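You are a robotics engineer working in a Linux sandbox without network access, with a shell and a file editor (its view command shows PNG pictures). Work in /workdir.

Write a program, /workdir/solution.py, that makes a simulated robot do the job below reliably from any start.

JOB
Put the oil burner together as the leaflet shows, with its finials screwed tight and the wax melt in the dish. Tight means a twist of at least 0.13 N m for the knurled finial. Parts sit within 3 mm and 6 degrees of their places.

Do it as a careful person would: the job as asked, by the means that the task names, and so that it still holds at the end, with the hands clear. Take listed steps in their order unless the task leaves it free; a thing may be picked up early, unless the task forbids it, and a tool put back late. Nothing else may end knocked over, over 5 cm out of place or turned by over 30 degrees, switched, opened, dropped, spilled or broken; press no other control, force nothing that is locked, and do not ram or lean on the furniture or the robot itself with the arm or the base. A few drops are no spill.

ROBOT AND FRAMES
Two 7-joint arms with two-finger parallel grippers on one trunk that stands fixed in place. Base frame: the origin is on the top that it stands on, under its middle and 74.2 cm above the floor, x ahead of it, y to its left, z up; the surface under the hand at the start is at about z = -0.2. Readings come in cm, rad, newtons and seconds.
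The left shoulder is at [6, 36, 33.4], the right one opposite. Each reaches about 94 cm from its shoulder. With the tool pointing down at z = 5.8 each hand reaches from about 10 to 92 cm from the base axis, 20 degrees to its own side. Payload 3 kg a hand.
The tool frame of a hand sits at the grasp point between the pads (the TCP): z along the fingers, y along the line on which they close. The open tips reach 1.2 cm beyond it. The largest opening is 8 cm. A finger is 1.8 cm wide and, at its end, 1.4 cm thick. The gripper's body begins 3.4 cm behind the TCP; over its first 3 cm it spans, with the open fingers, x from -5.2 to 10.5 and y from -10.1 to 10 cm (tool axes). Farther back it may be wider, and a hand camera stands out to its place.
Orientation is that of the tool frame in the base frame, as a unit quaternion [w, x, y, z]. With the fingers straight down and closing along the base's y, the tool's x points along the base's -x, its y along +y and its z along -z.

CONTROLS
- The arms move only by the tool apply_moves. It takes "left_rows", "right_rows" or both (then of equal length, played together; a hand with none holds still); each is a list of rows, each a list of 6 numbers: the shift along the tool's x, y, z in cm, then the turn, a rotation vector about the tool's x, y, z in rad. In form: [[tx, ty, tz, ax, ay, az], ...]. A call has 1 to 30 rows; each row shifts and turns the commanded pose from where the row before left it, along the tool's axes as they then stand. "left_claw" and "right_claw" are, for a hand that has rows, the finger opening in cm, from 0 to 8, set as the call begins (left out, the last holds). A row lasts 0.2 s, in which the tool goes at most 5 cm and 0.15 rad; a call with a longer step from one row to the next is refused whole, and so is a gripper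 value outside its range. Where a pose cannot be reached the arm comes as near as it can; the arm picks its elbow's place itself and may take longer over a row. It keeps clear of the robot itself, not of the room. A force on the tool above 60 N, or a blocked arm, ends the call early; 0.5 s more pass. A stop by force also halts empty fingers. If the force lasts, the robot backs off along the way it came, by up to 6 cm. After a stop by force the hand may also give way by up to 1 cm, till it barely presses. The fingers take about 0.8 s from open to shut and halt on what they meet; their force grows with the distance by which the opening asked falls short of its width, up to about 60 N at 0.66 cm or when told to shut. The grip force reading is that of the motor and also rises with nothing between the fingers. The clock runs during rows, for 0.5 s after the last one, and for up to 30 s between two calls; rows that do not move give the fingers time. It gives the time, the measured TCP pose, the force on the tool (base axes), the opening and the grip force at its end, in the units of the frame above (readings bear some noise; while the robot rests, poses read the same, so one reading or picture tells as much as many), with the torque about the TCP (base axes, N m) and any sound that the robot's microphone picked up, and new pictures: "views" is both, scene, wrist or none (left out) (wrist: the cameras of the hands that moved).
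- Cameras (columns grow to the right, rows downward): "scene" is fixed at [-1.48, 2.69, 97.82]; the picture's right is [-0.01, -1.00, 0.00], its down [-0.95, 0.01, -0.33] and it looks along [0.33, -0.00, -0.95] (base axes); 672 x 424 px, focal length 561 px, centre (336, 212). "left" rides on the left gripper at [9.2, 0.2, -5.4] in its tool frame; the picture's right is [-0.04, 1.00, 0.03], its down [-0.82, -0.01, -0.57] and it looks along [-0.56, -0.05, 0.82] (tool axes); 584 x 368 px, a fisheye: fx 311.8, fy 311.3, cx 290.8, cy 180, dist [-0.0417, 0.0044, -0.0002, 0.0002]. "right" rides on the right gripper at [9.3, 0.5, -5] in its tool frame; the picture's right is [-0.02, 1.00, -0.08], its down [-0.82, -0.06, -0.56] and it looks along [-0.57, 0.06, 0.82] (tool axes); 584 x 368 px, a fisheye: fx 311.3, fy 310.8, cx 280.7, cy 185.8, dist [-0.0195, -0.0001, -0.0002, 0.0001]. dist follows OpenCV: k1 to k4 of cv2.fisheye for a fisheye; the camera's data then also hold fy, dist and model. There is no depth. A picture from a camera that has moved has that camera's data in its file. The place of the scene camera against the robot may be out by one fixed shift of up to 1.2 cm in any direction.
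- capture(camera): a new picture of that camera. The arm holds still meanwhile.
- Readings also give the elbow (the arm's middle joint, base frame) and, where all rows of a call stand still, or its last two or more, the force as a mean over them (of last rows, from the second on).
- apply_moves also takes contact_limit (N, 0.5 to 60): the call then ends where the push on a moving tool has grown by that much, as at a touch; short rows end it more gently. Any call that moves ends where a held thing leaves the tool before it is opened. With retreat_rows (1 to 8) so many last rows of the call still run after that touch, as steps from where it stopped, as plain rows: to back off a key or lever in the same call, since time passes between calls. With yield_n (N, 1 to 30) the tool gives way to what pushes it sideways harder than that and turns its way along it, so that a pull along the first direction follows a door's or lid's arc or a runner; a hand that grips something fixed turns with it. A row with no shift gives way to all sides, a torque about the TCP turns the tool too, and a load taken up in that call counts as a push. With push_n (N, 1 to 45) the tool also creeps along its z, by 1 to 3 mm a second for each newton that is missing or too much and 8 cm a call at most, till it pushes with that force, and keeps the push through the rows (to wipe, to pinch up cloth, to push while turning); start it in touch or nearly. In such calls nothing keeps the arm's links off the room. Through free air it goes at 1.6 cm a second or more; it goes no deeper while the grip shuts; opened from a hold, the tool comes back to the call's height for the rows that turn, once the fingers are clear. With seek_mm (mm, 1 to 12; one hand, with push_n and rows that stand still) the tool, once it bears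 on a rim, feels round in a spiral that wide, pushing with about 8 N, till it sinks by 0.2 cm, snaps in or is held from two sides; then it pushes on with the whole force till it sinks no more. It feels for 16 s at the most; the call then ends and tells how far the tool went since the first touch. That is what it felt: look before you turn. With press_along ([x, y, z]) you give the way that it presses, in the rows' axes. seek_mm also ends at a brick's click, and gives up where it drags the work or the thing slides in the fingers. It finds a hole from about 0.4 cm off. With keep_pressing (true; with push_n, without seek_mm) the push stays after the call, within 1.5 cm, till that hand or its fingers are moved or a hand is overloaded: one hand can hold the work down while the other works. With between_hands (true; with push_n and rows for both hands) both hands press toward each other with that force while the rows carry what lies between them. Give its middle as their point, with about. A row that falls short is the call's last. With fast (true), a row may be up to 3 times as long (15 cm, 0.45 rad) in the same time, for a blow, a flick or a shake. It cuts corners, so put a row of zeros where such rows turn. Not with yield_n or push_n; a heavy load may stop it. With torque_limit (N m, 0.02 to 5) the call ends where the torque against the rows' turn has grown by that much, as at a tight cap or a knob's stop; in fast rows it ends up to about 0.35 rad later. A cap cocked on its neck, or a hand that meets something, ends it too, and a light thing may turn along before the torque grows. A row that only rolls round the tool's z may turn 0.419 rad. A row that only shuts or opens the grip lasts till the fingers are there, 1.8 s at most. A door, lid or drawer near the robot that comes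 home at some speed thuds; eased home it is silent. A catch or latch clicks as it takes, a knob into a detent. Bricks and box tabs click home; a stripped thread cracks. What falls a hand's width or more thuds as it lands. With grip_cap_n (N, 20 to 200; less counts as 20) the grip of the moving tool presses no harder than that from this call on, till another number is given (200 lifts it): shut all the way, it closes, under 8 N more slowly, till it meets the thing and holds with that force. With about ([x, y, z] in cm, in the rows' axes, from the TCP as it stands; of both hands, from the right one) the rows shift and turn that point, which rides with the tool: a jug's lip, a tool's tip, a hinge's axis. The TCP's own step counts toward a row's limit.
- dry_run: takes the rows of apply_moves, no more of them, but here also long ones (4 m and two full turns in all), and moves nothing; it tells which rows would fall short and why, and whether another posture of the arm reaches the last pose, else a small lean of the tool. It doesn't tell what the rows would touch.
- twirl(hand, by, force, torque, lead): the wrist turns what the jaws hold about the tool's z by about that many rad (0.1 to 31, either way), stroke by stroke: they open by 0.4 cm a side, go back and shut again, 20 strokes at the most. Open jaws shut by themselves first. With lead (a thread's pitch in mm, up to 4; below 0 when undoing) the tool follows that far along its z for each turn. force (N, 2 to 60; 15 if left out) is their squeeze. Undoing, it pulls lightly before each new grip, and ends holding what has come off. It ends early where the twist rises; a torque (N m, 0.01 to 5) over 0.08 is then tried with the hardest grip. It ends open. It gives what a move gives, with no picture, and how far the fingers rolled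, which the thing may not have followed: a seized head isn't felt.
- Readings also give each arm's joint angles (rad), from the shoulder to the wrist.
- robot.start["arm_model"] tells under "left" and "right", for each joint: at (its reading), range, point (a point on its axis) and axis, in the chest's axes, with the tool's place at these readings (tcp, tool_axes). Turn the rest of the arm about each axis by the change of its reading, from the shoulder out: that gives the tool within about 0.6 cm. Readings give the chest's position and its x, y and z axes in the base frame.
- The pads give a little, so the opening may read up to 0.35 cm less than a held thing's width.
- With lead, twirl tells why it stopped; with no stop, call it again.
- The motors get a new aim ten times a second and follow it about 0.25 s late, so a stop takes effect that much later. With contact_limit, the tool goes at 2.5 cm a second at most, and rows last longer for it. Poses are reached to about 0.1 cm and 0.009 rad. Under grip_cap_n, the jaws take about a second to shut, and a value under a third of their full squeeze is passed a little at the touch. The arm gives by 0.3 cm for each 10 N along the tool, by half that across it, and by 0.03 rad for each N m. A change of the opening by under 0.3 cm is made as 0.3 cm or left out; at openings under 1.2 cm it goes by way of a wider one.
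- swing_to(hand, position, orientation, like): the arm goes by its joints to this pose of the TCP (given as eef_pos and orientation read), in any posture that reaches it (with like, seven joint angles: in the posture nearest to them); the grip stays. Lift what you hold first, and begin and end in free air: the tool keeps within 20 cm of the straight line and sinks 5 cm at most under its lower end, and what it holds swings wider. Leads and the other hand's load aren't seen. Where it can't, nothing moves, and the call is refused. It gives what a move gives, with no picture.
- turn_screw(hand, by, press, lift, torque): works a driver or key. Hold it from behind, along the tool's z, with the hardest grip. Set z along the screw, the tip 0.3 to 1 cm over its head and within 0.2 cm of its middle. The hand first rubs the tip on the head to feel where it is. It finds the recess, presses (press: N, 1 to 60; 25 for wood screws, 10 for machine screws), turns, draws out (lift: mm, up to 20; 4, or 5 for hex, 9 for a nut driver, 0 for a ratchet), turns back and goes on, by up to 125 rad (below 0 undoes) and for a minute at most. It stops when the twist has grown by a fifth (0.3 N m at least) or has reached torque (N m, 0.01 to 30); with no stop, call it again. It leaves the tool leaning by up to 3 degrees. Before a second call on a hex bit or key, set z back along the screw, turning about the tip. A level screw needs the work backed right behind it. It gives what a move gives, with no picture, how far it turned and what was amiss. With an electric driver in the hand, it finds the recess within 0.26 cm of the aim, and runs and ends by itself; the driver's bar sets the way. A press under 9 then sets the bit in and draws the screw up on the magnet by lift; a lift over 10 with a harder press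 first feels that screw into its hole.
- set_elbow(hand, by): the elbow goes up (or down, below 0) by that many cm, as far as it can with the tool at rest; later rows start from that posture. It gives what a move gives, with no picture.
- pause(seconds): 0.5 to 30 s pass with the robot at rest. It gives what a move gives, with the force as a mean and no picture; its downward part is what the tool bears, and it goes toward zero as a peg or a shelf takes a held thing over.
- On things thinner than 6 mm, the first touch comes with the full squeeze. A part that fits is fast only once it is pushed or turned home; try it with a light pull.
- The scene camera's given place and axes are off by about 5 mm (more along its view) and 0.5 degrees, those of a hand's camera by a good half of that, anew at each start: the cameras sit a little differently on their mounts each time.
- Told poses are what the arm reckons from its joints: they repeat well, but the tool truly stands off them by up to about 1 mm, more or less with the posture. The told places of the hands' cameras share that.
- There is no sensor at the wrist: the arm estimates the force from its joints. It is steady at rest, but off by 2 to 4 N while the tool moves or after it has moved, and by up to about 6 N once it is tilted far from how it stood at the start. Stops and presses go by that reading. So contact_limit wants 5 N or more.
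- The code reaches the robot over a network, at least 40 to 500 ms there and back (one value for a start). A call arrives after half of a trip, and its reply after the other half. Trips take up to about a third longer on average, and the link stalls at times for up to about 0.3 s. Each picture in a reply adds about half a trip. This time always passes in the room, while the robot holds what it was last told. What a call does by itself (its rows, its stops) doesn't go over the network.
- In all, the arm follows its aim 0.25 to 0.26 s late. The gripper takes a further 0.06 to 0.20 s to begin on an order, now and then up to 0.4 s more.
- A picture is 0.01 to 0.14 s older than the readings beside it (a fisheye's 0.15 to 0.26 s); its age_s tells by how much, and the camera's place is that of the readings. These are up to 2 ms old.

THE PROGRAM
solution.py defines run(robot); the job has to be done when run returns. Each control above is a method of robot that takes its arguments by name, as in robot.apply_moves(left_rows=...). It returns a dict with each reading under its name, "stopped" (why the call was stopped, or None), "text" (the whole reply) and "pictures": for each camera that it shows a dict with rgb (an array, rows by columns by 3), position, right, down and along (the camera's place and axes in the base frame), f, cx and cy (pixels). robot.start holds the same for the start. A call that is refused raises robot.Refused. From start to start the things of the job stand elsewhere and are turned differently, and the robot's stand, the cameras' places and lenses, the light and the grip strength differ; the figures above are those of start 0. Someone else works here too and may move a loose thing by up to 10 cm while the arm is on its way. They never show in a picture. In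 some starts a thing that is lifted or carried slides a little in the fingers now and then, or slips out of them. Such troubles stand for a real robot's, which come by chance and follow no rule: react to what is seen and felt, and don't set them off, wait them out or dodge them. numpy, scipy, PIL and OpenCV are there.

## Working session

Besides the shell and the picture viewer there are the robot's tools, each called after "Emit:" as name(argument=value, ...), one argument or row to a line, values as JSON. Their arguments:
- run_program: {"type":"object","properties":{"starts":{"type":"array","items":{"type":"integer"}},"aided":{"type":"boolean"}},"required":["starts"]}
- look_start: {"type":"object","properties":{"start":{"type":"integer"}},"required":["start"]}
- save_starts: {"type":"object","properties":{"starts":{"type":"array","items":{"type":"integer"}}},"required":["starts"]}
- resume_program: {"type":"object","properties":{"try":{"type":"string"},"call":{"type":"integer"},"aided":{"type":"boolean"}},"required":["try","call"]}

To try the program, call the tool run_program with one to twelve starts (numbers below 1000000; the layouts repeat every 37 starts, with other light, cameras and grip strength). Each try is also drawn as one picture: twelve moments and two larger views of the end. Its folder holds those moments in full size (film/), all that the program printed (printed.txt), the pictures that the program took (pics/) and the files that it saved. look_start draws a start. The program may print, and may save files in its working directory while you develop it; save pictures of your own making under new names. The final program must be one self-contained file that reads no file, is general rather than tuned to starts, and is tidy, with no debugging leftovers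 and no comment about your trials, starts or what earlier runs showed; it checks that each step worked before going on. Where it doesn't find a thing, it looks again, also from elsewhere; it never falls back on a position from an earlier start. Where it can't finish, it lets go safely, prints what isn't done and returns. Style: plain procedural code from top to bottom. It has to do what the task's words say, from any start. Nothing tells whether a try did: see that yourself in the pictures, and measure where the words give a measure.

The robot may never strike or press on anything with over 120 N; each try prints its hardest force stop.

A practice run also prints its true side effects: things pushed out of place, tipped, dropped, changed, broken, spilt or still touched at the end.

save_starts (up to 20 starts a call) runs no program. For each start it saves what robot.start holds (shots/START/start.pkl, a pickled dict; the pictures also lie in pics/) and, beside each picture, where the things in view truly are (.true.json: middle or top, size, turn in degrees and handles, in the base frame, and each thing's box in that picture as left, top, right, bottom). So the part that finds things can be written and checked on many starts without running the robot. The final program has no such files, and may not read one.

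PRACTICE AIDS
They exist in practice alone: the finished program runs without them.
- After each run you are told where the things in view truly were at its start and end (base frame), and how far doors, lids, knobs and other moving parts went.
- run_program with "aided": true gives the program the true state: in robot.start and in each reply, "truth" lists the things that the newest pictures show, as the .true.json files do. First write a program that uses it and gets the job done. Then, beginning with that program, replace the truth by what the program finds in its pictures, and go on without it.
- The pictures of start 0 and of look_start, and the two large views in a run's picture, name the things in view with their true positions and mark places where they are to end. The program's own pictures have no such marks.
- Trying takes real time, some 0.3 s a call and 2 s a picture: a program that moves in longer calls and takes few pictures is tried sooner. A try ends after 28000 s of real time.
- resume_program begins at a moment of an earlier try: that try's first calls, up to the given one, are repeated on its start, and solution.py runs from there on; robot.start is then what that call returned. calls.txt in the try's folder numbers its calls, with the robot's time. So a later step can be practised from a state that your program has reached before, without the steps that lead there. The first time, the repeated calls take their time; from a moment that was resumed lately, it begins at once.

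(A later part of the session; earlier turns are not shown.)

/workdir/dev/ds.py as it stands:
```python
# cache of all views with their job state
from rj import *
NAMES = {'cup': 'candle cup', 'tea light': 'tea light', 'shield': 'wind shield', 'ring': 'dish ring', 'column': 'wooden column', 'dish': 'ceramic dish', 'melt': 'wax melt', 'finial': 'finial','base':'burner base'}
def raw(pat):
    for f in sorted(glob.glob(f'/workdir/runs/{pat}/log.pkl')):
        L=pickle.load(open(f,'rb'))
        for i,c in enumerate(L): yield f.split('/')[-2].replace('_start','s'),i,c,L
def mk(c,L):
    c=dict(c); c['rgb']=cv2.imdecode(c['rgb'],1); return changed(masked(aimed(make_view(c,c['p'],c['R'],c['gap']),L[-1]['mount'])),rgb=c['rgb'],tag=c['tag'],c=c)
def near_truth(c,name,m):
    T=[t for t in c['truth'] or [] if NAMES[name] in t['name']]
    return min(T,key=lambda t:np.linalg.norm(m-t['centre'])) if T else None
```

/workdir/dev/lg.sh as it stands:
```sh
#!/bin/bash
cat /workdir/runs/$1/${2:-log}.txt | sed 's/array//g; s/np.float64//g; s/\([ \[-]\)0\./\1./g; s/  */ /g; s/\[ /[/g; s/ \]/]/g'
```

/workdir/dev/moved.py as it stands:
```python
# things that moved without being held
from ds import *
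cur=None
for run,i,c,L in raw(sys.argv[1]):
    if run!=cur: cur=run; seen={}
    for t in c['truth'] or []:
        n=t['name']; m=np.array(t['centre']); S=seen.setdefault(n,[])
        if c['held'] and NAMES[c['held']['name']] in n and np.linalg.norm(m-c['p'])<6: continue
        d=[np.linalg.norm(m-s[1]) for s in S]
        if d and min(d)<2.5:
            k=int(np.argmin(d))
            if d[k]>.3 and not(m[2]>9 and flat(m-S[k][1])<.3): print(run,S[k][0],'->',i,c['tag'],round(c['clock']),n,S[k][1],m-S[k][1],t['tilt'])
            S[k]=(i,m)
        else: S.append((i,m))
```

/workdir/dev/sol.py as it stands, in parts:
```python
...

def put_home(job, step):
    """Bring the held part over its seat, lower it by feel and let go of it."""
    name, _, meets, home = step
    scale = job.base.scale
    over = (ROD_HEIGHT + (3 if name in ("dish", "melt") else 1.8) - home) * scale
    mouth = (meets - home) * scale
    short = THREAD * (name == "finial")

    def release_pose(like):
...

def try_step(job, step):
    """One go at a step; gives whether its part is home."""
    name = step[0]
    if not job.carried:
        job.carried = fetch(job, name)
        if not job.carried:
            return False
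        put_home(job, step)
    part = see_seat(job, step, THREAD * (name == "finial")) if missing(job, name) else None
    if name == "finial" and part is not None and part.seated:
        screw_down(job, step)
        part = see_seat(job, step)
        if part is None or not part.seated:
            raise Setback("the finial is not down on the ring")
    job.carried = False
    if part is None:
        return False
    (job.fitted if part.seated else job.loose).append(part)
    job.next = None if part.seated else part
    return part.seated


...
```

Emit:
run_program(
  starts=[6,8,11,12,14,21,22,24,26,27,28,40],
  aided=true,
)

```text
start 6: the program ran to its end; ended at 1084 s after 535 calls; force stops 0; side effects: none; picture: runs/025_start6/film.png
truly, at the start (base frame, cm): candle cup middle [14.1, -5.5, -0.1], turned 178.0 degrees; pink tea light middle [29.4, -1.6, 0.7], turned 104.0 degrees; glass wind shield middle [35.6, -5.5, 2.6], turned -38.0 degrees; brass dish ring middle [40.0, 27.4, 1.1], turned 79.0 degrees; wooden column middle [25.3, 23.2, 3.6], turned -51.0 degrees; wooden column middle [25.3, 28.8, 3.6], turned -134.0 degrees; wooden column middle [29.9, 32.5, 3.6], turned -79.0 degrees; ceramic dish middle [31.2, -22.1, 0.9], turned -114.0 degrees; lavender wax melt middle [18.6, -26.4, -0.1], turned 156.0 degrees; knurled finial middle [42.8, -9.4, 1.0], turned -48.0 degrees; knurled finial middle [50.0, -19.5, 0.1], turned -77.0 degrees; knurled finial middle [16.0, -16.7, 0.1], turned 71.0 degrees; oil burner leaflet middle [58.4, 7.0, 12.3], turned -96.0 degrees; blue t-shirt middle [48.5, 54.1, 1.8], its own corners (two of the hem, then the upper outer ends) [[42.4, 56.4, -0.8], [44.5, 47.5, -0.8], [47.3,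 44.5, -0.9], [44.8, 62.7, -0.9]], the middle of its top edge [58.3, 51.2, -0.8], 20% lying open; green work board middle [33.3, 8.3, 0.1], turned -95.0 degrees; marble burner base middle [29.8, 8.6, 5.1], turned -95.0 degrees
truly, at the end (base frame, cm): pink tea light middle [29.9, 8.5, 3.4], turned 159.0 degrees; glass wind shield middle [29.9, 8.4, 4.2], turned -43.0 degrees; brass dish ring middle [29.2, 7.6, 9.0], turned 145.0 degrees; wooden column middle [34.5, 8.1, 5.2], turned -36.0 degrees; wooden column middle [27.9, 12.7, 5.2], turned -148.0 degrees; wooden column middle [27.2, 4.6, 5.2], turned -64.0 degrees; ceramic dish middle [29.7, 8.5, 9.6], turned -85.0 degrees; lavender wax melt middle [29.9, 8.5, 10.5], turned -151.0 degrees; knurled finial middle [34.5, 8.1, 10.3], turned -42.0 degrees; knurled finial middle [27.9, 12.7, 10.3], turned 22.0 degrees; knurled finial middle [27.2, 4.7, 10.3], turned 110.0 degrees; marble burner base middle [29.9, 8.5, 5.1], turned -95.0 degrees; green work board middle [33.3, 8.3, 0.1], turned -95.0 degrees; oil burner leaflet middle [58.4, 7.0, 12.3], turned -96.0 degrees; blue t-shirt middle [48.5, 54.1, 1.8], its own corners (two of the hem, then the upper outer ends) [[42.4, 56.4, -0.8], [44.5, 47.5, -0.8], [47.3, 44.5, -0.9], [44.8, 62.7, -0.9]], the middle of its top edge [58.3, 51.2, -0.8], 20% lying open
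fitted 12 clock 1083.9 cpu 43

start 8: the program ran to its end; ended at 1134 s after 614 calls; force stops 0; side effects: none; picture: runs/025_start8/film.png
truly, at the start (base frame, cm): candle cup middle [26.8, -8.7, 1.4], turned -54.0 degrees; pink tea light middle [10.1, -11.1, 0.5], turned 153.0 degrees; glass wind shield middle [30.1, -31.9, 2.3], turned 78.0 degrees; brass dish ring middle [36.1, 24.0, 1.7], turned -98.0 degrees; wooden column middle [23.7, 18.0, 4.2], turned 126.0 degrees; wooden column middle [22.8, 24.2, 4.2], turned 84.0 degrees; wooden column middle [25.7, 29.0, 4.2], turned -59.0 degrees; ceramic dish middle [29.1, -18.4, 1.6], turned 87.0 degrees; lavender wax melt middle [33.0, -11.2, 1.4], turned -52.0 degrees; knurled finial middle [35.5, -4.5, 1.6], turned -93.0 degrees; knurled finial middle [21.0, -29.1, 0.7], turned -124.0 degrees; knurled finial middle [16.1, -23.7, 1.6], turned -148.0 degrees; oil burner leaflet middle [55.8, -0.4, 12.9], turned -94.0 degrees; blue t-shirt middle [44.4, 50.7, 2.5], its own corners (two of the hem, then the upper outer ends) [[38.3, 52.8, -0.2], [40.6, 44.0, -0.2], [43.5, 41.1, -0.2], [40.5, 59.1, -0.2]], the middle of its top edge [54.3, 48.0, -0.1], 20% lying open; deodorant can middle [62.4, 32.9, 8.0], turned -146.0 degrees; hand soap dispenser middle [21.5, 51.2, 8.6], turned 157.0 degrees
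truly, at the end (base frame, cm): glass wind shield middle [26.8, 4.8, 4.8], turned 42.0 degrees; brass dish ring middle [27.8, 4.6, 9.5], turned -93.0 degrees; wooden column middle [31.4, 4.4, 5.7], turned 64.0 degrees; wooden column middle [24.4, 0.9, 5.7], turned 42.0 degrees; wooden column middle [24.8, 8.7, 5.7], turned -41.0 degrees; ceramic dish middle [26.9, 4.7, 10.1], turned 114.0 degrees; lavender wax melt middle [26.8, 4.7, 11.0], turned -15.0 degrees; knurled finial middle [31.4, 4.4, 10.8], turned -149.0 degrees; knurled finial middle [24.3, 0.9, 10.8], turned -93.0 degrees; knurled finial middle [24.8, 8.8, 10.8], turned -150.0 degrees; marble burner base middle [26.8, 4.7, 5.6], turned -93.0 degrees; green work board middle [30.2, 4.5, 0.8], turned -93.0 degrees; oil burner leaflet middle [55.8, -0.4, 12.9], turned -94.0 degrees; blue t-shirt middle [44.4, 50.7, 2.5], its own corners (two of the hem, then the upper outer ends) [[38.3, 52.8, -0.2], [40.6, 44.0, -0.2], [43.5, 41.1, -0.2], [40.5, 59.1, -0.2]], the middle of its top edge [54.3, 48.0, -0.1], 20% lying open; hand soap dispenser middle [21.5, 51.2, 8.6], turned 157.0 degrees
truly, parts that move: clothes peg jaw turns from 0 (shut) to 21 (open) degrees: -0 at the start, -0 to -0 on the way, -0 at the end
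shield: the arm does not reach the shield this way
fitted 12 clock 1133.4 cpu 49

start 11: the program ran to its end; ended at 1649 s after 853 calls; force stops 0; side effects: none; picture: runs/025_start11/film.png
truly, at the start (base frame, cm): candle cup middle [27.1, -1.3, 1.6], turned 57.0 degrees; pink tea light middle [17.2, -3.1, 0.7], turned 67.0 degrees; glass wind shield middle [20.6, -16.7, 3.5], turned -118.0 degrees; brass dish ring middle [41.7, 28.0, 1.9], turned -102.0 degrees; wooden column middle [28.7, 22.4, 4.4], turned 41.0 degrees; wooden column middle [31.1, 27.8, 4.4], turned 61.0 degrees; wooden column middle [30.5, 32.1, 4.4], turned -82.0 degrees; ceramic dish middle [32.0, -10.0, 1.8], turned -19.0 degrees; lavender wax melt middle [35.0, -27.0, 0.8], turned 69.0 degrees; knurled finial middle [38.9, -19.4, 1.8], turned 154.0 degrees; knurled finial middle [26.1, -28.1, 1.0], turned -125.0 degrees; knurled finial middle [48.0, -23.3, 1.0], turned 55.0 degrees; blue t-shirt middle [50.8, 54.0, 2.7], its own corners (two of the hem, then the upper outer ends) [[44.7, 56.4, 0.0], [46.7, 47.5, 0.0], [49.4, 44.5, 0.0], [47.2, 62.7, 0.0]], the middle of its top edge [60.5, 50.9, 0.1], 20% lying open; oil burner leaflet middle [62.2, 4.8, 13.1], turned -96.0 degrees; hand soap dispenser middle [33.0, 58.6, 8.8], turned -168.0 degrees; clothes peg middle [84.0, -29.8, 11.5], turned 134.0 degrees
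truly, at the end (base frame, cm): candle cup middle [30.7, 7.0, 3.8], turned 106.0 degrees; pink tea light middle [30.8, 7.1, 4.9], turned 44.0 degrees; glass wind shield middle [30.8, 7.2, 5.6], turned 69.0 degrees; brass dish ring middle [31.8, 7.5, 10.4], turned -90.0 degrees; wooden column middle [35.4, 7.2, 6.5], turned 96.0 degrees; wooden column middle [28.4, 11.2, 6.4], turned 43.0 degrees; wooden column middle [28.4, 3.2, 7.0], turned -168.0 degrees; ceramic dish middle [32.0, -10.1, 1.8], turned -19.0 degrees; lavender wax melt middle [35.0, -27.0, 0.8], turned 69.0 degrees; knurled finial middle [28.6, 11.5, 11.5], turned -99.0 degrees; knurled finial middle [28.7, 5.3, 12.0], turned 141.0 degrees; knurled finial middle [35.5, 7.6, 11.6], turned 157.0 degrees; marble burner base middle [30.8, 7.1, 6.5], turned -90.0 degrees; green work board middle [34.6, 8.5, 1.0], turned -96.0 degrees; hand soap dispenser middle [33.0, 58.6, 8.8], turned -168.0 degrees; oil burner leaflet middle [62.2, 4.8, 13.1], turned -96.0 degrees
truly, parts that move: clothes peg jaw turns from 0 (shut) to 21 (open) degrees: -0 at the start, -0 to -0 on the way, -0 at the end
shield: the shield does not go home
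finial: the hand met something on its way
finial: the finial does not go home
Stopped: the finial could not be fitted. Not done: finial, dish, melt
fitted 9 clock 1649.3 cpu 84

start 12: the program ran to its end; ended at 1151 s after 592 calls; force stops 0; side effects: none; picture: runs/025_start12/film.png
truly, at the start (base frame, cm): candle cup middle [14.6, -14.9, 0.6], turned -28.0 degrees; pink tea light middle [16.7, 9.3, 0.5], turned -106.0 degrees; glass wind shield middle [32.8, -33.1, 2.3], turned -160.0 degrees; brass dish ring middle [38.0, 20.6, 1.7], turned -79.0 degrees; wooden column middle [25.1, 15.6, 4.1], turned 140.0 degrees; wooden column middle [27.6, 20.7, 4.1], turned 9.0 degrees; wooden column middle [25.5, 22.3, 4.1], turned 69.0 degrees; ceramic dish middle [42.6, -11.2, 1.6], turned 16.0 degrees; lavender wax melt middle [24.4, -33.9, 0.6], turned -35.0 degrees; knurled finial middle [51.7, -23.3, 0.8], turned 146.0 degrees; knurled finial middle [41.6, -31.6, 0.8], turned -78.0 degrees; knurled finial middle [40.9, -23.5, 1.6], turned -100.0 degrees; oil burner leaflet middle [58.8, 2.1, 13.0], turned -90.0 degrees; spray bottle middle [90.0, 34.2, 24.2], turned -78.0 degrees; deodorant can middle [53.1, -42.8, 8.0], turned 49.0 degrees; blue t-shirt middle [45.1, 48.5, 2.5], its own corners (two of the hem, then the upper outer ends) [[38.8, 50.3, -0.1], [41.6, 41.6, -0.1], [44.6, 38.8, -0.2], [40.8, 56.7, -0.2]], the middle of its top edge [55.1, 46.3, -0.1], 20% lying open
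truly, at the end (base frame, cm): brass dish ring middle [30.9, 1.6, 9.3], turned -90.0 degrees; wooden column middle [27.7, -2.2, 5.6], turned -7.0 degrees; wooden column middle [27.7, 5.5, 5.6], turned 73.0 degrees; ceramic dish middle [29.9, 1.6, 9.8], turned 37.0 degrees; lavender wax melt middle [30.0, 1.5, 10.7], turned 105.0 degrees; knurled finial middle [27.7, -2.2, 10.5], turned -135.0 degrees; knurled finial middle [27.7, 5.5, 10.5], turned -114.0 degrees; knurled finial middle [34.3, 1.7, 10.5], turned -160.0 degrees; marble burner base middle [29.9, 1.6, 5.5], turned -90.0 degrees; green work board middle [33.2, 1.6, 0.8], turned -90.0 degrees; oil burner leaflet middle [58.8, 2.1, 13.0], turned -90.0 degrees; blue t-shirt middle [45.1, 48.5, 2.5], its own corners (two of the hem, then the upper outer ends) [[38.8, 50.3, -0.1], [41.6, 41.6, -0.1], [44.6, 38.8, -0.2], [40.8, 56.7, -0.2]], the middle of its top edge [55.1, 46.3, -0.1], 20% lying open
truly, parts that move: clothes peg jaw turns from 0 (shut) to 21 (open) degrees: -0 at the start, -0 to -0 on the way, -0 at the end
fitted 12 clock 1150.9 cpu 46

start 14: the program ran to its end; ended at 1008 s after 544 calls; force stops 0; side effects: none; picture: runs/025_start14/film.png
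truly, at the start (base frame, cm): candle cup middle [16.9, 7.9, 0.9], turned -68.0 degrees; pink tea light middle [20.7, -1.3, 1.7], turned 78.0 degrees; glass wind shield middle [11.5, -23.5, 2.7], turned 67.0 degrees; brass dish ring middle [38.7, 30.0, 2.0], turned 85.0 degrees; wooden column middle [26.4, 25.9, 4.5], turned 81.0 degrees; wooden column middle [26.0, 32.3, 4.5], turned 82.0 degrees; wooden column middle [25.9, 38.5, 4.5], turned -49.0 degrees; ceramic dish middle [29.6, -23.4, 1.0], turned -96.0 degrees; lavender wax melt middle [34.1, 1.3, 1.7], turned 115.0 degrees; knurled finial middle [45.2, -17.9, 1.0], turned -104.0 degrees; knurled finial middle [38.8, -8.8, 1.9], turned -95.0 degrees; knurled finial middle [32.3, -5.7, 1.9], turned -73.0 degrees; oil burner leaflet middle [59.2, 11.9, 13.2], turned -93.0 degrees; cleanser dispenser middle [23.9, 58.5, 8.9], turned -107.0 degrees; blue t-shirt middle [46.8, 57.5, 2.8], its own corners (two of the hem, then the upper outer ends) [[40.7, 59.8, 0.1], [43.0, 50.9, 0.1], [45.8, 48.0, 0.1], [43.0, 66.0, 0.1]], the middle of its top edge [56.6, 54.8, 0.2], 20% lying open; clothes peg jaw middle [84.1, -18.1, 11.6], turned to -0.0 degrees (shut 0.0, open 21.0)
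truly, at the end (base frame, cm): candle cup middle [28.9, 11.8, 3.3], turned -11.0 degrees; pink tea light middle [29.0, 11.7, 4.3], turned 45.0 degrees; glass wind shield middle [28.9, 11.8, 5.1], turned -50.0 degrees; brass dish ring middle [28.4, 10.9, 9.9], turned 147.0 degrees; wooden column middle [33.5, 11.5, 6.0], turned 79.0 degrees; wooden column middle [26.9, 15.8, 6.0], turned 48.0 degrees; wooden column middle [26.4, 7.9, 6.0], turned -133.0 degrees; ceramic dish middle [29.0, 11.8, 10.4], turned -80.0 degrees; lavender wax melt middle [28.9, 11.6, 11.3], turned 122.0 degrees; knurled finial middle [26.9, 15.8, 11.1], turned 89.0 degrees; knurled finial middle [33.5, 11.5, 11.1], turned 52.0 degrees; knurled finial middle [26.4, 7.9, 11.1], turned 55.0 degrees; marble burner base middle [28.9, 11.7, 5.9], turned -93.0 degrees; green work board middle [32.3, 11.5, 1.1], turned -94.0 degrees; oil burner leaflet middle [59.2, 11.9, 13.2], turned -93.0 degrees; blue t-shirt middle [46.8, 57.5, 2.8], its own corners (two of the hem, then the upper outer ends) [[40.7, 59.8, 0.1], [43.0, 50.9, 0.1], [45.8, 48.0, 0.1], [43.0, 66.0, 0.1]], the middle of its top edge [56.6, 54.8, 0.2], 20% lying open
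truly, parts that move: clothes peg jaw turns from 0 (shut) to 21 (open) degrees: -0 at the start, -0 to -0 on the way, -0 at the end
fitted 12 clock 1007.7 cpu 44

start 21: the program ran to its end; ended at 1893 s after 925 calls; force stops 0; side effects: none; picture: runs/025_start21/film.png
truly, at the start (base frame, cm): candle cup middle [28.6, -19.0, 1.3], turned -149.0 degrees; pink tea light middle [18.6, -19.8, 1.1], turned -159.0 degrees; glass wind shield middle [38.6, -11.1, 3.1], turned 1.0 degrees; brass dish ring middle [39.2, 15.2, 1.6], turned 69.0 degrees; wooden column middle [26.6, 10.4, 4.0], turned -175.0 degrees; wooden column middle [27.7, 17.2, 4.0], turned -113.0 degrees; wooden column middle [28.5, 19.8, 4.0], turned -171.0 degrees; ceramic dish middle [40.2, 3.2, 1.5], turned -67.0 degrees; lavender wax melt middle [40.5, -30.4, 1.3], turned 163.0 degrees; knurled finial middle [28.9, -27.4, 1.5], turned 165.0 degrees; knurled finial middle [43.4, -24.0, 1.5], turned 89.0 degrees; knurled finial middle [33.0, -39.8, 0.7], turned 48.0 degrees; wash powder box middle [57.3, -46.3, 8.1], turned -57.0 degrees; oil burner leaflet middle [58.0, -0.8, 12.9], turned -95.0 degrees; spray bottle middle [85.4, 27.3, 24.1], turned -110.0 degrees; clothes peg jaw middle [82.9, -40.4, 11.2], turned to -0.0 degrees (shut 0.0, open 21.0)
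truly, at the end (base frame, cm): candle cup middle [29.4, -2.6, 2.9], turned -162.0 degrees; pink tea light middle [29.4, -2.6, 3.8], turned -79.0 degrees; glass wind shield middle [29.4, -2.6, 4.6], turned 78.0 degrees; brass dish ring middle [28.9, -3.5, 9.3], turned 146.0 degrees; wooden column middle [33.9, -2.9, 5.5], turned 179.0 degrees; wooden column middle [27.0, -6.3, 5.5], turned -68.0 degrees; wooden column middle [27.5, 1.4, 5.5], turned 72.0 degrees; ceramic dish middle [29.4, -2.6, 9.8], turned -61.0 degrees; lavender wax melt middle [29.5, -2.7, 10.7], turned -161.0 degrees; knurled finial middle [27.0, -6.3, 10.5], turned 82.0 degrees; knurled finial middle [27.5, 1.4, 10.5], turned -9.0 degrees; knurled finial middle [33.9, -2.9, 10.5], turned -96.0 degrees; marble burner base middle [29.5, -2.6, 5.5], turned -94.0 degrees; green work board middle [32.8, -2.9, 0.7], turned -94.0 degrees; oil burner leaflet middle [58.0, -0.8, 12.9], turned -95.0 degrees
truly, parts that move: clothes peg jaw turns from 0 (shut) to 21 (open) degrees: -0 at the start, -0 to -0 on the way, -0 at the end
shield: the shield slipped out of the fingers
ring: the ring slipped out of the fingers
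finial: the finial slipped out of the fingers
finial: the finial is no longer where it was
fitted 12 clock 1892.3 cpu 106

start 22: the program ran to its end; ended at 930 s after 531 calls; force stops 0; side effects: none; picture: runs/025_start22/film.png
truly, at the start (base frame, cm): candle cup middle [32.2, -16.3, 0.8], turned -53.0 degrees; pink tea light middle [20.3, -15.6, -0.1], turned 120.0 degrees; glass wind shield middle [41.9, -13.6, 2.5], turned -92.0 degrees; brass dish ring middle [38.4, 14.7, 1.1], turned 98.0 degrees; wooden column middle [27.7, 8.8, 3.5], turned -93.0 degrees; wooden column middle [26.4, 15.5, 3.5], turned 48.0 degrees; wooden column middle [26.6, 19.6, 3.5], turned -130.0 degrees; ceramic dish middle [40.0, -43.5, 0.1], turned -54.0 degrees; lavender wax melt middle [37.6, -21.1, 0.8], turned -133.0 degrees; knurled finial middle [54.0, -28.6, 0.1], turned -10.0 degrees; knurled finial middle [20.7, -35.5, 0.1], turned -51.0 degrees; knurled finial middle [27.8, -30.8, 1.0], turned 32.0 degrees; sealed water bottle middle [66.6, 27.7, 9.8], turned -1.0 degrees; oil burner leaflet middle [63.5, -3.5, 12.3], turned -86.0 degrees; clothes peg jaw middle [88.5, -27.6, 10.7], turned to -0.0 degrees (shut 0.0, open 21.0); clothes peg middle [89.1, -28.4, 10.6], turned -139.0 degrees
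truly, at the end (base frame, cm): candle cup middle [31.4, -4.8, 2.3], turned -30.0 degrees; pink tea light middle [31.4, -4.8, 3.3], turned 114.0 degrees; glass wind shield middle [31.4, -4.8, 4.0], turned -98.0 degrees; brass dish ring middle [30.9, -5.6, 8.7], turned 154.0 degrees; wooden column middle [35.8, -4.5, 5.0], turned 8.0 degrees; wooden column middle [28.9, -1.1, 5.0], turned -69.0 degrees; wooden column middle [29.4, -8.8, 5.0], turned -104.0 degrees; ceramic dish middle [31.4, -4.7, 9.2], turned -80.0 degrees; lavender wax melt middle [31.4, -4.8, 10.1], turned -120.0 degrees; knurled finial middle [35.8, -4.5, 9.9], turned 4.0 degrees; knurled finial middle [29.4, -8.7, 9.9], turned -124.0 degrees; knurled finial middle [28.9, -1.1, 9.9], turned -30.0 degrees; marble burner base middle [31.4, -4.8, 4.9], turned -87.0 degrees; green work board middle [34.7, -4.5, 0.2], turned -86.0 degrees; oil burner leaflet middle [63.5, -3.5, 12.3], turned -86.0 degrees
truly, parts that move: clothes peg jaw turns from 0 (shut) to 21 (open) degrees: -0 at the start, -0 to -0 on the way, -0 at the end
finial: the arm does not reach the finial this way
fitted 12 clock 930.3 cpu 46

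start 24: the program ran to its end; ended at 967 s after 527 calls; force stops 0; side effects: none; picture: runs/025_start24/film.png
truly, at the start (base frame, cm): candle cup middle [16.5, -9.0, 0.3], turned 158.0 degrees; pink tea light middle [21.0, -24.8, 0.7], turned -23.0 degrees; glass wind shield middle [34.0, -14.3, 2.9], turned -61.0 degrees; brass dish ring middle [34.1, 17.7, 1.4], turned 108.0 degrees; wooden column middle [23.1, 11.5, 3.9], turned 92.0 degrees; wooden column middle [21.8, 17.8, 3.9], turned -61.0 degrees; wooden column middle [20.0, 21.5, 3.9], turned -84.0 degrees; ceramic dish middle [32.2, -29.4, 1.3], turned 172.0 degrees; lavender wax melt middle [39.3, -6.8, 1.2], turned -4.0 degrees; knurled finial middle [32.4, -35.5, 0.5], turned 14.0 degrees; knurled finial middle [40.1, -34.2, 0.5], turned 29.0 degrees; knurled finial middle [43.2, -2.5, 1.3], turned 23.0 degrees; spray bottle middle [81.8, 38.2, 23.9], turned -89.0 degrees; oil burner leaflet middle [58.6, 1.2, 12.7], turned -82.0 degrees; wash powder box middle [59.1, -42.3, 7.9], turned 20.0 degrees; clothes peg jaw middle [87.1, -30.7, 11.0], turned to -0.0 degrees (shut 0.0, open 21.0)
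truly, at the end (base frame, cm): candle cup middle [28.8, -2.4, 2.7], turned 125.0 degrees; pink tea light middle [28.8, -2.5, 3.7], turned 142.0 degrees; glass wind shield middle [28.8, -2.5, 4.4], turned -54.0 degrees; brass dish ring middle [28.4, -3.4, 9.2], turned 157.0 degrees; wooden column middle [33.3, -1.9, 5.4], turned 107.0 degrees; wooden column middle [26.1, 1.2, 5.4], turned -80.0 degrees; wooden column middle [27.1, -6.6, 5.4], turned -160.0 degrees; ceramic dish middle [28.9, -2.4, 9.7], turned 98.0 degrees; lavender wax melt middle [28.9, -2.5, 10.6], turned -59.0 degrees; knurled finial middle [27.1, -6.6, 10.4], turned -107.0 degrees; knurled finial middle [26.1, 1.2, 10.4], turned 158.0 degrees; knurled finial middle [33.3, -1.9, 10.4], turned -168.0 degrees; marble burner base middle [28.8, -2.4, 5.3], turned -83.0 degrees; green work board middle [32.1, -2.0, 0.5], turned -83.0 degrees; oil burner leaflet middle [58.6, 1.2, 12.7], turned -82.0 degrees; blue t-shirt middle [37.9, 46.1, 2.2], its own corners (two of the hem, then the upper outer ends) [[31.4, 47.1, -0.4], [35.3, 38.8, -0.4], [38.6, 36.4, -0.5], [32.5, 53.7, -0.5]], the middle of its top edge [48.0, 45.2, -0.4], 20% lying open
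truly, parts that move: clothes peg jaw turns from 0 (shut) to 21 (open) degrees: -0 at the start, -0 to -0 on the way, -0 at the end
fitted 12 clock 967.3 cpu 45

start 26: the program ran to its end; ended at 1346 s after 719 calls; force stops 0; side effects: none; picture: runs/025_start26/film.png
truly, at the start (base frame, cm): candle cup middle [16.9, 7.7, 0.8], turned -151.0 degrees; pink tea light middle [12.5, -5.9, 0.7], turned -114.0 degrees; glass wind shield middle [40.1, 7.3, 3.3], turned 89.0 degrees; brass dish ring middle [36.4, 22.4, 1.9], turned -89.0 degrees; wooden column middle [26.1, 15.8, 4.2], turned 69.0 degrees; wooden column middle [25.8, 21.0, 4.2], turned -56.0 degrees; wooden column middle [26.7, 24.8, 4.2], turned -122.0 degrees; ceramic dish middle [11.5, -22.6, 0.9], turned 75.0 degrees; lavender wax melt middle [26.3, -22.7, 1.6], turned -28.0 degrees; knurled finial middle [39.6, -9.5, 1.8], turned -23.0 degrees; knurled finial middle [42.6, -4.1, 1.8], turned -106.0 degrees; knurled finial middle [32.7, -17.3, 1.8], turned 85.0 degrees; oil burner leaflet middle [57.3, 1.7, 13.2], turned -90.0 degrees; blue t-shirt middle [43.3, 50.4, 2.7], its own corners (two of the hem, then the upper outer ends) [[37.0, 52.2, 0.1], [39.9, 43.5, 0.1], [42.9, 40.8, 0.0], [39.0, 58.6, 0.0]], the middle of its top edge [53.3, 48.3, 0.1], 20% lying open; spray bottle trigger middle [78.1, 39.5, 33.4], turned to -0.0 degrees (shut 0.0, open 20.0); spray bottle middle [80.7, 36.9, 24.4], turned -45.0 degrees
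truly, at the end (base frame, cm): candle cup middle [28.7, 3.3, 3.1], turned 35.0 degrees; glass wind shield middle [28.7, 3.3, 4.8], turned 130.0 degrees; brass dish ring middle [29.7, 3.3, 9.4], turned -90.0 degrees; wooden column middle [33.1, 3.4, 5.7], turned 91.0 degrees; wooden column middle [26.5, 7.1, 5.7], turned -158.0 degrees; wooden column middle [26.5, -0.4, 5.7], turned -72.0 degrees; ceramic dish middle [28.7, 3.4, 9.9], turned 86.0 degrees; lavender wax melt middle [28.7, 3.2, 10.8], turned 162.0 degrees; knurled finial middle [33.1, 3.3, 10.6], turned -131.0 degrees; knurled finial middle [26.5, 7.1, 10.6], turned 110.0 degrees; knurled finial middle [26.5, -0.4, 10.6], turned -29.0 degrees; marble burner base middle [28.7, 3.3, 5.6], turned -90.0 degrees; green work board middle [31.9, 3.3, 1.0], turned -90.0 degrees; oil burner leaflet middle [57.3, 1.7, 13.2], turned -90.0 degrees; blue t-shirt middle [43.3, 50.4, 2.7], its own corners (two of the hem, then the upper outer ends) [[37.0, 52.2, 0.1], [39.9, 43.5, 0.1], [42.9, 40.8, 0.0], [39.0, 58.6, 0.0]], the middle of its top edge [53.3, 48.3, 0.1], 20% lying open
truly, parts that move: spray bottle trigger turns from 0 (shut) to 20 (open) degrees: -0 at the start, -0 to -0 on the way, -0 at the end; clothes peg jaw turns from 0 (shut) to 21 (open) degrees: -0 at the start, -0 to -0 on the way, -0 at the end
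column: the column slipped out of the fingers
ring: the ring slipped out of the fingers
melt: the arm does not reach the melt this way
fitted 12 clock 1346.1 cpu 71

start 27: the program ran to its end; ended at 1016 s after 573 calls; force stops 0; side effects: none; picture: runs/025_start27/film.png
truly, at the start (base frame, cm): candle cup middle [28.2, -8.9, 0.9], turned 83.0 degrees; pink tea light middle [19.7, -5.6, 0.8], turned 87.0 degrees; glass wind shield middle [40.7, -6.1, 2.6], turned -132.0 degrees; brass dish ring middle [36.3, 22.5, 1.2], turned -86.0 degrees; wooden column middle [25.8, 18.3, 3.5], turned -81.0 degrees; wooden column middle [25.0, 23.6, 3.5], turned -44.0 degrees; wooden column middle [23.9, 29.8, 3.5], turned -141.0 degrees; ceramic dish middle [29.0, -31.5, 0.2], turned -81.0 degrees; lavender wax melt middle [46.2, -29.1, 0.0], turned -84.0 degrees; knurled finial middle [30.2, -17.0, 1.1], turned 81.0 degrees; knurled finial middle [10.7, -21.6, 0.2], turned -149.0 degrees; knurled finial middle [23.4, -22.5, 1.1], turned -151.0 degrees; oil burner leaflet middle [58.5, 4.4, 12.5], turned -94.0 degrees; clothes peg jaw middle [84.1, -24.2, 10.8], turned to -0.0 degrees (shut 0.0, open 21.0); clothes peg middle [83.7, -25.1, 10.7], turned 161.0 degrees; blue t-shirt middle [45.3, 50.3, 2.0], its own corners (two of the hem, then the upper outer ends) [[39.1, 52.5, -0.6], [41.4, 43.6, -0.6], [44.3, 40.7, -0.7], [41.4, 58.8, -0.7]], the middle of its top edge [55.1, 47.7, -0.6], 20% lying open
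truly, at the end (base frame, cm): glass wind shield middle [27.8, 4.2, 4.1], turned -174.0 degrees; brass dish ring middle [28.8, 4.2, 8.7], turned -93.0 degrees; ceramic dish middle [27.8, 4.2, 9.2], turned 3.0 degrees; lavender wax melt middle [27.7, 4.2, 10.1], turned -67.0 degrees; knurled finial middle [32.2, 3.9, 9.9], turned -123.0 degrees; knurled finial middle [25.4, 0.5, 9.9], turned -11.0 degrees; knurled finial middle [25.8, 8.1, 9.9], turned -10.0 degrees; marble burner base middle [27.8, 4.2, 4.9], turned -93.0 degrees; green work board middle [31.1, 4.0, 0.3], turned -93.0 degrees; oil burner leaflet middle [58.5, 4.4, 12.5], turned -94.0 degrees; wash powder box middle [25.7, 55.6, 7.7], turned -179.0 degrees; blue t-shirt middle [45.3, 50.3, 2.0], its own corners (two of the hem, then the upper outer ends) [[39.1, 52.5, -0.6], [41.4, 43.6, -0.6], [44.3, 40.7, -0.7], [41.4, 58.8, -0.7]], the middle of its top edge [55.1, 47.7, -0.6], 20% lying open
truly, parts that move: clothes peg jaw turns from 0 (shut) to 21 (open) degrees: -0 at the start, -0 to -0 on the way, -0 at the end; clothes peg jaw turns from 0 (shut) to 21 (open) degrees: -0 at the start, -0 to -0 on the way, -0 at the end; clothes peg jaw turns from 0 (shut) to 21 (open) degrees: -0 at the start, -0 to -0 on the way, -0 at the end
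cup: the fingers missed the cup
dish: it found no way there; nothing moved
fitted 12 clock 1015.6 cpu 51

start 28: the program ran to its end; ended at 1319 s after 780 calls; force stops 0; side effects: none; picture: runs/025_start28/film.png
truly, at the start (base frame, cm): candle cup middle [12.1, 3.0, 0.4], turned 143.0 degrees; pink tea light middle [17.9, -18.6, 1.2], turned 141.0 degrees; glass wind shield middle [36.6, -2.7, 3.0], turned -95.0 degrees; brass dish ring middle [31.1, 21.8, 1.5], turned 106.0 degrees; wooden column middle [19.4, 15.9, 3.9], turned 167.0 degrees; wooden column middle [19.6, 19.1, 3.9], turned 165.0 degrees; wooden column middle [18.4, 25.6, 3.9], turned -145.0 degrees; ceramic dish middle [45.1, -24.6, 0.6], turned -93.0 degrees; lavender wax melt middle [31.2, -19.0, 1.2], turned -16.0 degrees; knurled finial middle [29.0, -10.1, 1.4], turned 156.0 degrees; knurled finial middle [45.4, -30.7, 0.6], turned -128.0 degrees; knurled finial middle [36.8, -20.7, 1.4], turned 101.0 degrees; oil burner leaflet middle [54.1, 7.1, 12.8], turned -88.0 degrees; blue t-shirt middle [34.6, 50.7, 2.3], its own corners (two of the hem, then the upper outer ends) [[28.1, 51.9, -0.3], [31.8, 43.5, -0.3], [35.1, 41.1, -0.4], [29.4, 58.4, -0.4]], the middle of its top edge [44.7, 49.6, -0.3], 20% lying open; spray bottle trigger middle [82.1, 51.8, 33.1], turned to -0.0 degrees (shut 0.0, open 20.0); spray bottle middle [84.1, 48.7, 24.0], turned -58.0 degrees
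truly, at the end (base frame, cm): glass wind shield middle [24.3, 2.4, 4.5], turned -119.0 degrees; brass dish ring middle [23.8, 3.2, 9.1], turned 35.0 degrees; wooden column middle [22.5, -1.6, 5.4], turned -137.0 degrees; wooden column middle [21.8, 6.0, 5.4], turned -147.0 degrees; ceramic dish middle [24.4, 2.5, 9.6], turned -21.0 degrees; lavender wax melt middle [24.3, 2.4, 10.5], turned 120.0 degrees; knurled finial middle [28.7, 2.8, 10.3], turned -83.0 degrees; knurled finial middle [22.5, -1.6, 10.3], turned 95.0 degrees; knurled finial middle [21.8, 6.0, 10.3], turned -98.0 degrees; marble burner base middle [24.3, 2.4, 5.3], turned -84.0 degrees; green work board middle [27.7, 2.8, 0.6], turned -84.0 degrees; oil burner leaflet middle [54.1, 7.1, 12.8], turned -88.0 degrees; blue t-shirt middle [34.6, 50.7, 2.3], its own corners (two of the hem, then the upper outer ends) [[28.1, 51.9, -0.3], [31.8, 43.5, -0.3], [35.1, 41.1, -0.4], [29.4, 58.4, -0.4]], the middle of its top edge [44.7, 49.6, -0.3], 20% lying open
truly, parts that move: spray bottle trigger turns from 0 (shut) to 20 (open) degrees: -0 at the start, -0 to -0 on the way, -0 at the end
column: the column slipped out of the fingers
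column: the hand met something on its way
column: the arm does not reach the column this way
ring: the ring slipped out of the fingers
finial: the finial slipped out of the fingers
dish: the dish does not go home
dish: the dish slipped out of the fingers
fitted 12 clock 1319.1 cpu 75

start 40: the program ran to its end; ended at 1030 s after 573 calls; force stops 0; side effects: none; picture: runs/025_start40/film.png
truly, at the start (base frame, cm): candle cup middle [13.3, 10.5, 0.5], turned -8.0 degrees; pink tea light middle [13.9, -13.5, 0.4], turned -64.0 degrees; glass wind shield middle [36.3, -29.2, 2.2], turned -73.0 degrees; brass dish ring middle [33.0, 24.0, 1.6], turned 86.0 degrees; wooden column middle [21.8, 18.9, 4.0], turned 139.0 degrees; wooden column middle [20.1, 22.6, 4.0], turned 85.0 degrees; wooden column middle [19.9, 29.0, 4.0], turned 136.0 degrees; ceramic dish middle [34.8, -9.6, 1.5], turned 82.0 degrees; lavender wax melt middle [54.1, -17.7, 0.5], turned -143.0 degrees; knurled finial middle [21.8, -27.8, 0.7], turned 100.0 degrees; knurled finial middle [39.7, 12.9, 1.5], turned 27.0 degrees; knurled finial middle [26.3, -31.8, 0.7], turned 94.0 degrees; oil burner leaflet middle [56.8, 8.2, 12.9], turned -82.0 degrees; blue t-shirt middle [37.6, 53.1, 2.4], its own corners (two of the hem, then the upper outer ends) [[31.1, 54.3, -0.2], [34.8, 45.9, -0.2], [38.1, 43.5, -0.2], [32.4, 60.9, -0.2]], the middle of its top edge [47.7, 51.9, -0.2], 20% lying open; spray bottle middle [78.6, 50.7, 24.1], turned -57.0 degrees; light bulb middle [58.4, -30.2, 4.9], turned -2.0 degrees
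truly, at the end (base frame, cm): glass wind shield middle [27.3, 5.0, 4.5], turned -78.0 degrees; brass dish ring middle [26.8, 5.7, 9.1], turned 36.0 degrees; wooden column middle [31.7, 5.4, 5.5], turned -176.0 degrees; wooden column middle [24.7, 8.5, 5.5], turned 100.0 degrees; wooden column middle [25.5, 1.0, 5.5], turned -157.0 degrees; ceramic dish middle [27.3, 5.0, 9.7], turned 77.0 degrees; lavender wax melt middle [27.3, 5.0, 10.5], turned -38.0 degrees; knurled finial middle [25.5, 0.9, 10.3], turned -134.0 degrees; knurled finial middle [31.6, 5.4, 10.3], turned -164.0 degrees; knurled finial middle [24.7, 8.5, 10.3], turned -95.0 degrees; marble burner base middle [27.3, 4.9, 5.4], turned -84.0 degrees; green work board middle [30.5, 5.3, 0.7], turned -85.0 degrees; oil burner leaflet middle [56.8, 8.2, 12.9], turned -82.0 degrees; blue t-shirt middle [37.6, 53.1, 2.4], its own corners (two of the hem, then the upper outer ends) [[31.1, 54.3, -0.2], [34.8, 45.9, -0.2], [38.1, 43.5, -0.2], [32.4, 60.9, -0.2]], the middle of its top edge [47.7, 51.9, -0.2], 20% lying open
tea light: the arm does not reach the tea light this way
fitted 12 clock 1029.6 cpu 57
```

```bash
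cd /workdir/dev; python3 moved.py '025_start11' > /tmp/moved.txt;  grep 'burner base' /tmp/moved.txt | sed 's/\([ \[-]\)0\./\1./g; s/  */ /g' | cut -c1-110 | head -6; ./lg.sh 025_start11 | grep -A26 -m1 'GRASP shield' | cut -c1-150
```

```text
025s11 65 -> 66 check_grip 926 marble burner base [31.2 8.8 5.9] [-.5 -.4 .9] 5
025s11 66 -> 67 check_grip 937 marble burner base [30.7 8.4 6.8] [-.3 -.9 . ] 0
025s11 75 -> 76 see_seat 1058 marble burner base [30.4 7.5 6.8] [-.2 -.3 . ] 0
025s11 101 -> 102 check_grip 1393 marble burner base [30.2 6.9 6.8] [ .4 . -.3] 5
182 GRASP shield[20.59 -16.69 3.4] t0 c0.69 e0.68 err[-.01 .01 -.1] T0 direct False room 1.50 tilt 20.00 cost 3.73
192 held 5.14 shield[20.65 -16.71 3.4] t0 c0.69 e0.68 err[.05 -.01 -.1] T0
199 grip #23 [. . .] [. . .] shield[41.33 -6.49 7.37] t0 c0.69 e0.68 err[.03 .01 -.03] T0
206 stop [41.42 -6.45 5.61] [.9, -.3, .8] ['contact_limit'] []
206 lower .00
209 ASIDE shield[41.31 -6.51 3.4] t0 c0.69 e0.68 err[.01 -.01 -.1] T0
214 sight #24 shield[41.34 -6.52 3.4] t0 c0.70 e0.74 err[.04 -.02 -.1] T0
218 sight #25 shield[41.51 -6.67 3.4] t0 c0.68 e0.50 err[.21 -.17 -.1] T0
218 GRASP shield[41.49 -6.66 3.4] t0 c0.56 e0.43 err[.19 -.16 -.1] T0 direct True room 1.50 tilt 10.00 cost .36
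226 held 5.18 shield[41.5 -6.62 3.4] t0 c0.56 e0.43 err[.2 -.02 -.1] T0
236 grip #26 [. . .] [. . .] shield[31.26 8.89 15.48] t0 c0.56 e0.43 err[.16 .19 -.02] T0
236 base True [-.01 .01 .] .89
242 grip #27 [. . .] [. . .] shield[31.35 8.91 8.72] t0 c0.56 e0.43 err[.15 .21 -.08] T0
250 stop [31.38 8.87 7.64] [.3, -.2, 1.9] ['contact_limit'] []
251 stop [31.42 8.92 7.64] [2.1, 1.3, 2.0] ['contact_limit'] []
251 lower .63
254 grip #28 [. . .] [. . .] shield[31.38 8.81 8.8] t0 c0.56 e0.43 err[.18 .11 -.] T0
254 base True [. .01 .] .91
263 stop [31.28 8.91 7.64] [-1.1, -.8, 3.3] ['contact_limit'] []
265 stop [31.29 8.97 7.63] [1.1, -1.4, 2.3] ['contact_limit'] []
265 lower .62
268 grip #29 [. . .] [. . .] shield[31.25 8.84 8.93] t0 c0.56 e0.43 err[.15 .14 -.07] T1
268 base True [-.01 .01 .] .90
276 stop [31.3 8.85 7.6] [2.3, .6, 2.2] ['contact_limit'] []
278 stop [31.31 8.88 7.6] [1.5, -.8, 1.8] ['contact_limit'] []
278 lower .59
280 grip #30 [. . .] [. . .] shield[31.23 8.87 8.87] t0 c0.56 e0.43 err[.13 .17 -.03] T1
```

```bash
cd /workdir/dev; ./lg.sh 025_start11 | awk '$1>=868 && $1<=927' | cut -c1-150 | head -20; ./lg.sh 025_start11 trace | awk '$2>898 && $2<927' | sed 's/ q\[[^]]*\]//; s/put_home//; s/try_step//; s/STOP.*/STOP/' | cut -c1-200 | head -12
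```

```text
893 SCREWED
894 base False [. . .] .99
894 SEAT #62 (True, ([.02, .02, .03]), 'finial[29.34 13.03 11.07] t0 c0.61 e0.65 err[.04 .03 -.03] T0')
899 sight #63 finial[26.22 -28.11 .92] t0 c0.82 e0.68 err[.12 -.01 -.08] T0
902 sight #64 finial[26.16 -28.12 .92] t0 c0.81 e0.75 err[.06 -.02 -.08] T0
902 GRASP finial[26.16 -28.14 .92] t0 c0.85 e0.74 err[.06 -.04 -.08] T0 direct True room 1.50 tilt 20.00 cost 1.04
910 held 1.97 finial[26.14 -28.11 .93] t0 c0.85 e0.74 err[.04 -.01 -.07] T0
917 grip #65 [. . .] [. . .] finial[28.53 5.06 13.83] t0 c0.85 e0.74 err[.03 -.04 -.07] T0
917 base True [-.04 -.12 .] .91
922 stop [28.48 5.01 12.33] [.4, -.7, 1.3] ['contact_limit'] []
924 stop [28.48 5.01 12.33] [.4, -.5, 1.1] ['contact_limit'] []
924 lower .27
926 grip #66 [. . .] [. . .] finial[28.48 4.91 13.12] t0 c0.85 e0.74 err[-.02 -.09 .02] T5
926 base False [. . .] .05
405 899.0 close_in/look 1[. . . . . .] {'views': 'wrist'} p[28. -25.72 9.87] F[1.2 .1 .8] M[.2 .15 -.05] g3.14 []
406 901.3 travel/follow 2[.01 .02 2.27 -.06 . .17] {} p[27.61 -26.41 7.7] F[3.7 .5 -.3] M[.09 .34 .13] g3.14 []
407 902.3 close_in/look 1[. . . . . .] {'views': 'wrist'} p[27.6 -26.41 7.71] F[3.8 .4 -.4] M[.1 .35 .11] g3.14 []
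408 905.9 take_hold/settle 9[-.01 .01 4.3 -. -. -.] {'contact_limit': 8} p[26.69 -27.47 3.66] F[2.7 .1 1.1] M[.25 .35 .05] g3.14 []
409 908.7 take_hold/settle 10[-. -.01 2.26 -. -. -.] {'contact_limit': 8} p[26.13 -28.11 1.45] F[1.9 .2 1.3] M[.22 .22 .] g3.14 []
410 910.1 take_hold/set_gap 1[. . . . . .] {'right_claw': .0, 'grip_cap_n': 25} p[26.14 -28.11 1.46] F[2.1 .1 1.4] M[.22 .23 .01] g1.97 []
411 911.7 /fetch 4[.51 -. -1.41 . . .] {'contact_limit': 15} p[26.1 -28.15 2.97] F[1.9 .3 -1.] M[.14 .3 -.14] g1.97 []
412 913.1 fetch/draw_back 3[. -. -5. . . .] {} p[27.22 -26.71 7.64] F[1.3 .7 -2.] M[.1 .23 -.07] g1.97 []
413 916.2 travel/follow 9[-19.39 20.4 -15.6 -.03 .01 .1] {} p[28.49 5.1 14.36] F[.9 -1.2 .3] M[.31 -.11 -.01] g1.97 []
414 917.2 check_grip/look 1[. . . . . .] {'views': 'wrist'} p[28.53 5.06 14.36] F[.9 -1.1 .3] M[.33 -.11 -.01] g1.97 []
415 919.1 /settle 4[-.39 -.06 1.43 -. . .] {'contact_limit': 8} p[28.54 4.95 12.84] F[1.2 .7 -.1] M[.12 .02 .14] g1.97 []
416 920.1 /settle 1[.02 .02 -.01 -. -. -.] {'contact_limit': 8} p[28.53 4.96 12.86] F[1.5 .6 -.2] M[.13 .07 .12] g1.97 []
```

```bash
cd /workdir/dev; ./lg.sh 025_start11 trace | awk '$2>920.5 && $2<938' | sed 's/ q\[[^]]*\]//; s/put_home//; s/try_step//; s/STOP.*/STOP/; s/contact_limit/cl/' | cut -c1-150 | head -14; ./lg.sh 025_start11 | awk '$1>=927 && $1<=975' | grep -v stop | cut -c1-130 | head -9; for d in ../runs/02[45]_*; do awk '/grip #/{k=($0~/finial\[/ && $0!~/ASIDE/)} /ASIDE/{k=0} /lower/{if(k)v=$3} /SEAT/{if(k&&v!=""){printf "%s ",v}; k=0; v=""}' $d/log.txt; done | tr ' ' '\n' | sort -n | tr '\n' ' ' | sed 's/0\././g'
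```

```text
417 922.2 /lower 11[-.45 . 1.24 . . .] {'cl': 6} p[28.48 5.01 12.33] F[.4 -.7 1.3] M[.27 .04 .12] g1.87 [] STOP
418 923.8 /lower 7[-.26 . .72 . . .] {'cl': 7} p[28.48 5.01 12.33] F[.4 -.5 1.1] M[.25 .04 .12] g1.87 [] STOP
419 925.2 / 3[.48 -. -1.32 . . -.] {} p[28.45 4.88 13.61] F[1.4 -.2 -3.9] M[.19 .12 -.21] g1.87 []
420 926.2 check_grip/look 1[. . . . . .] {'views': 'wrist'} p[28.48 4.91 13.65] F[.5 .9 -2.4] M[.2 .06 -.22] g1.87 []
421 928.4 /settle 3[-.25 .01 .77 . -. .] {'cl': 8} p[28.54 4.99 13.58] F[2.3 -1.1 -1.1] M[.14 .19 -.15] g1.87 [] STOP
422 930.0 /settle 5[-.15 .04 .68 . -. .01] {'cl': 8} p[28.47 4.92 13.51] F[2.8 .3 .5] M[.13 .17 -.13] g1.87 [] STOP
423 931.5 /settle 5[-.21 .04 .58 -. . .01] {'cl': 8} p[28.47 4.92 13.51] F[1.7 .3 1.6] M[.07 .11 -.07] g1.87 [] STOP
424 933.1 back_out/draw_back 4[.67 -. -1.81 . . .] {'cl': 20} p[28.49 4.88 15.42] F[2.3 .1 -1.] M[.12 .22 -.1] g1.87 []
425 935.8 travel/follow 6[-3.79 -20.99 8.38 -.06 -.01 .16] {} p[42.28 -10.77 6.3] F[-.2 -1.2 -.7] M[.32 .08 -.04] g1.87 []
426 936.8 check_grip/look 1[. . . . . .] {'views': 'wrist'} p[42.29 -10.78 6.35] F[-.3 -.5 -.6] M[.28 .04 -.02] g1.87 []
932 SETBACK try_step the hand met something on its way
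937 grip #67 [. . .] [. . .] finial[42.29 -10.78 5.82] t0 c0.85 e0.74 err[-.11 -.08 .12] T9
944 lower .29
948 ASIDE finial[42.29 -10.76 1.79] t0 c0.85 e0.74 err[.09 -.06 -.01] T0
953 sight #68 finial[42.31 -10.81 1.79] t0 c0.73 e0.75 err[.11 -.11 -.01] T0
957 sight #69 finial[42.32 -10.79 1.79] t0 c0.78 e0.78 err[.12 -.09 -.01] T0
957 GRASP finial[42.31 -10.8 1.79] t0 c0.81 e0.77 err[.11 -.1 -.01] T0 direct True room 1.50 tilt .00 cost .05
965 held 1.87 finial[42.3 -10.84 1.81] t1 c0.81 e0.77 err[.1 -.04 .01] T0
971 grip #70 [. . .] [. . .] finial[28.44 4.94 13.91] t0 c0.81 e0.77 err[.04 .04 -.09] T0
-.10 -.08 -.04 -.02 .00 .01 .01 .02 .02 .02 .02 .02 .02 .03 .03 .03 .03 .04 .04 .04 .04 .04 .05 .05 .06 .06 .07 .07 .07 .10 .10 .11 .11 .11 .12 .12 .12 .12 .13 .13 .13 .14 .14 .14 .15 .15 .15 .16 .16 .16 .16 .17 .17 .17 .18 .18 .18 .18 .19 .19 .19 .19 .20 .20 .20 .20 .21 .22 .23 .23 .24 
```

```bash
cd /workdir/dev; for d in ../runs/02[045]_*; do awk -v r=${d##*/} '/grip #/{n=$0; sub(/\[[^]]*\] *\[[^]]*\] */,"",n); split(n,a,/[ \[]+/); nm=a[4]; e=$0; sub(/.*err/,"",e)} /lower/{if(s){print r,nm,"before",v,"dur",s,w,"after",$3,e; s=0}; v=$3; t=$1} /seek_mm/{s=$1-t; w=$0; sub(/.*touch: /,"",w)}' $d/log.txt; done | sed "s/\([ \[-]\)0\./\1./g; s/  */ /g; s/_start/s/; s/'\]//" | head -24
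```

```text
020s18 finial before .65 dur 10 [-.49, -.71, -.67] after -.02 [ .05 -.01 .06] T0
020s2 finial before .36 dur 7 [.27, -.02, -.48] after -.13 [ .35 -.11 -.2 ] T0
020s2 finial before .54 dur 10 [-.06, .29, -.49] after .03 [-.05 -.04 .03] T0
020s30 column before 8.30 dur 9 [-.02, -.01, -7.97] after .04 [ .03 -.01 -.05] T0
024s1 finial before .44 dur 5 [.1, -.01, -.29] after .17 [ .07 .08 -.04] T0
024s19 finial before .31 dur 6 [.09, .02, .01] after .11 [-.05 . -.02] T0
024s23 finial before .89 dur 17 [.22, .03, -.16] after .74 [.35 .45 .34] T1
024s23 finial before .75 dur 12 [.34, .34, -.45] after .31 [.44 .46 .13] T4
024s23 finial before .70 dur 17 [.24, .04, -.03] after .68 [.41 .48 .14] T1
024s25 tea before .58 dur 16 [-.04, .34, -.44] after .10 [ .06 -.04 .13] T1
024s3 finial before .42 dur 11 [.38, .01, -.43] after .01 [-.01 .07 -. ] T0
024s3 finial before .51 dur 6 [-.01, -.07, -.01] after .51 [-.2 -.29 .49] T0
024s3 finial before .46 dur 6 [-.07, -.11, .01] after .46 [-.09 -.16 .42] T0
024s3 finial before .77 dur 7 [-.06, -.08, .0] after .45 [-.1 -.14 .47] T0
024s5 dish before .63 dur 6 [.08, .58, -.67] after -.03 [ .08 .01 -.1 ] T0
024s5 dish before .65 dur 5 [.12, .6, -.67] after -.03 [ .02 .01 -.02] T0
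024s5 dish before .63 dur 9 [.17, .65, -.67] after -.04 [ .04 . -.1 ] T0
024s55 finial before .81 dur 9 [.28, .23, -.45] after .34 [.41 .54 .31] T1
024s55 finial before .97 dur 17 [.02, -.26, -.02] after .92 [.49 .57 .44] T2
024s55 finial before .93 dur 17 [-.15, -.37, -.17] after .76 [.43 .59 .45] T5
024s55 finial before .95 dur 17 [.05, -.27, -.04] after .87 [.34 .55 .43] T0
024s55 finial before .90 dur 17 [-.15, -.06, -.03] after .86 [.3 .66 .45] T7
024s55 finial before .87 dur 15 [.29, .38, -.45] after .42 [.36 .6 .42] T8
025s11 finial before .28 dur 17 [.14, .23, -.17] after .10 [ .01 .01 -.09] T1
```

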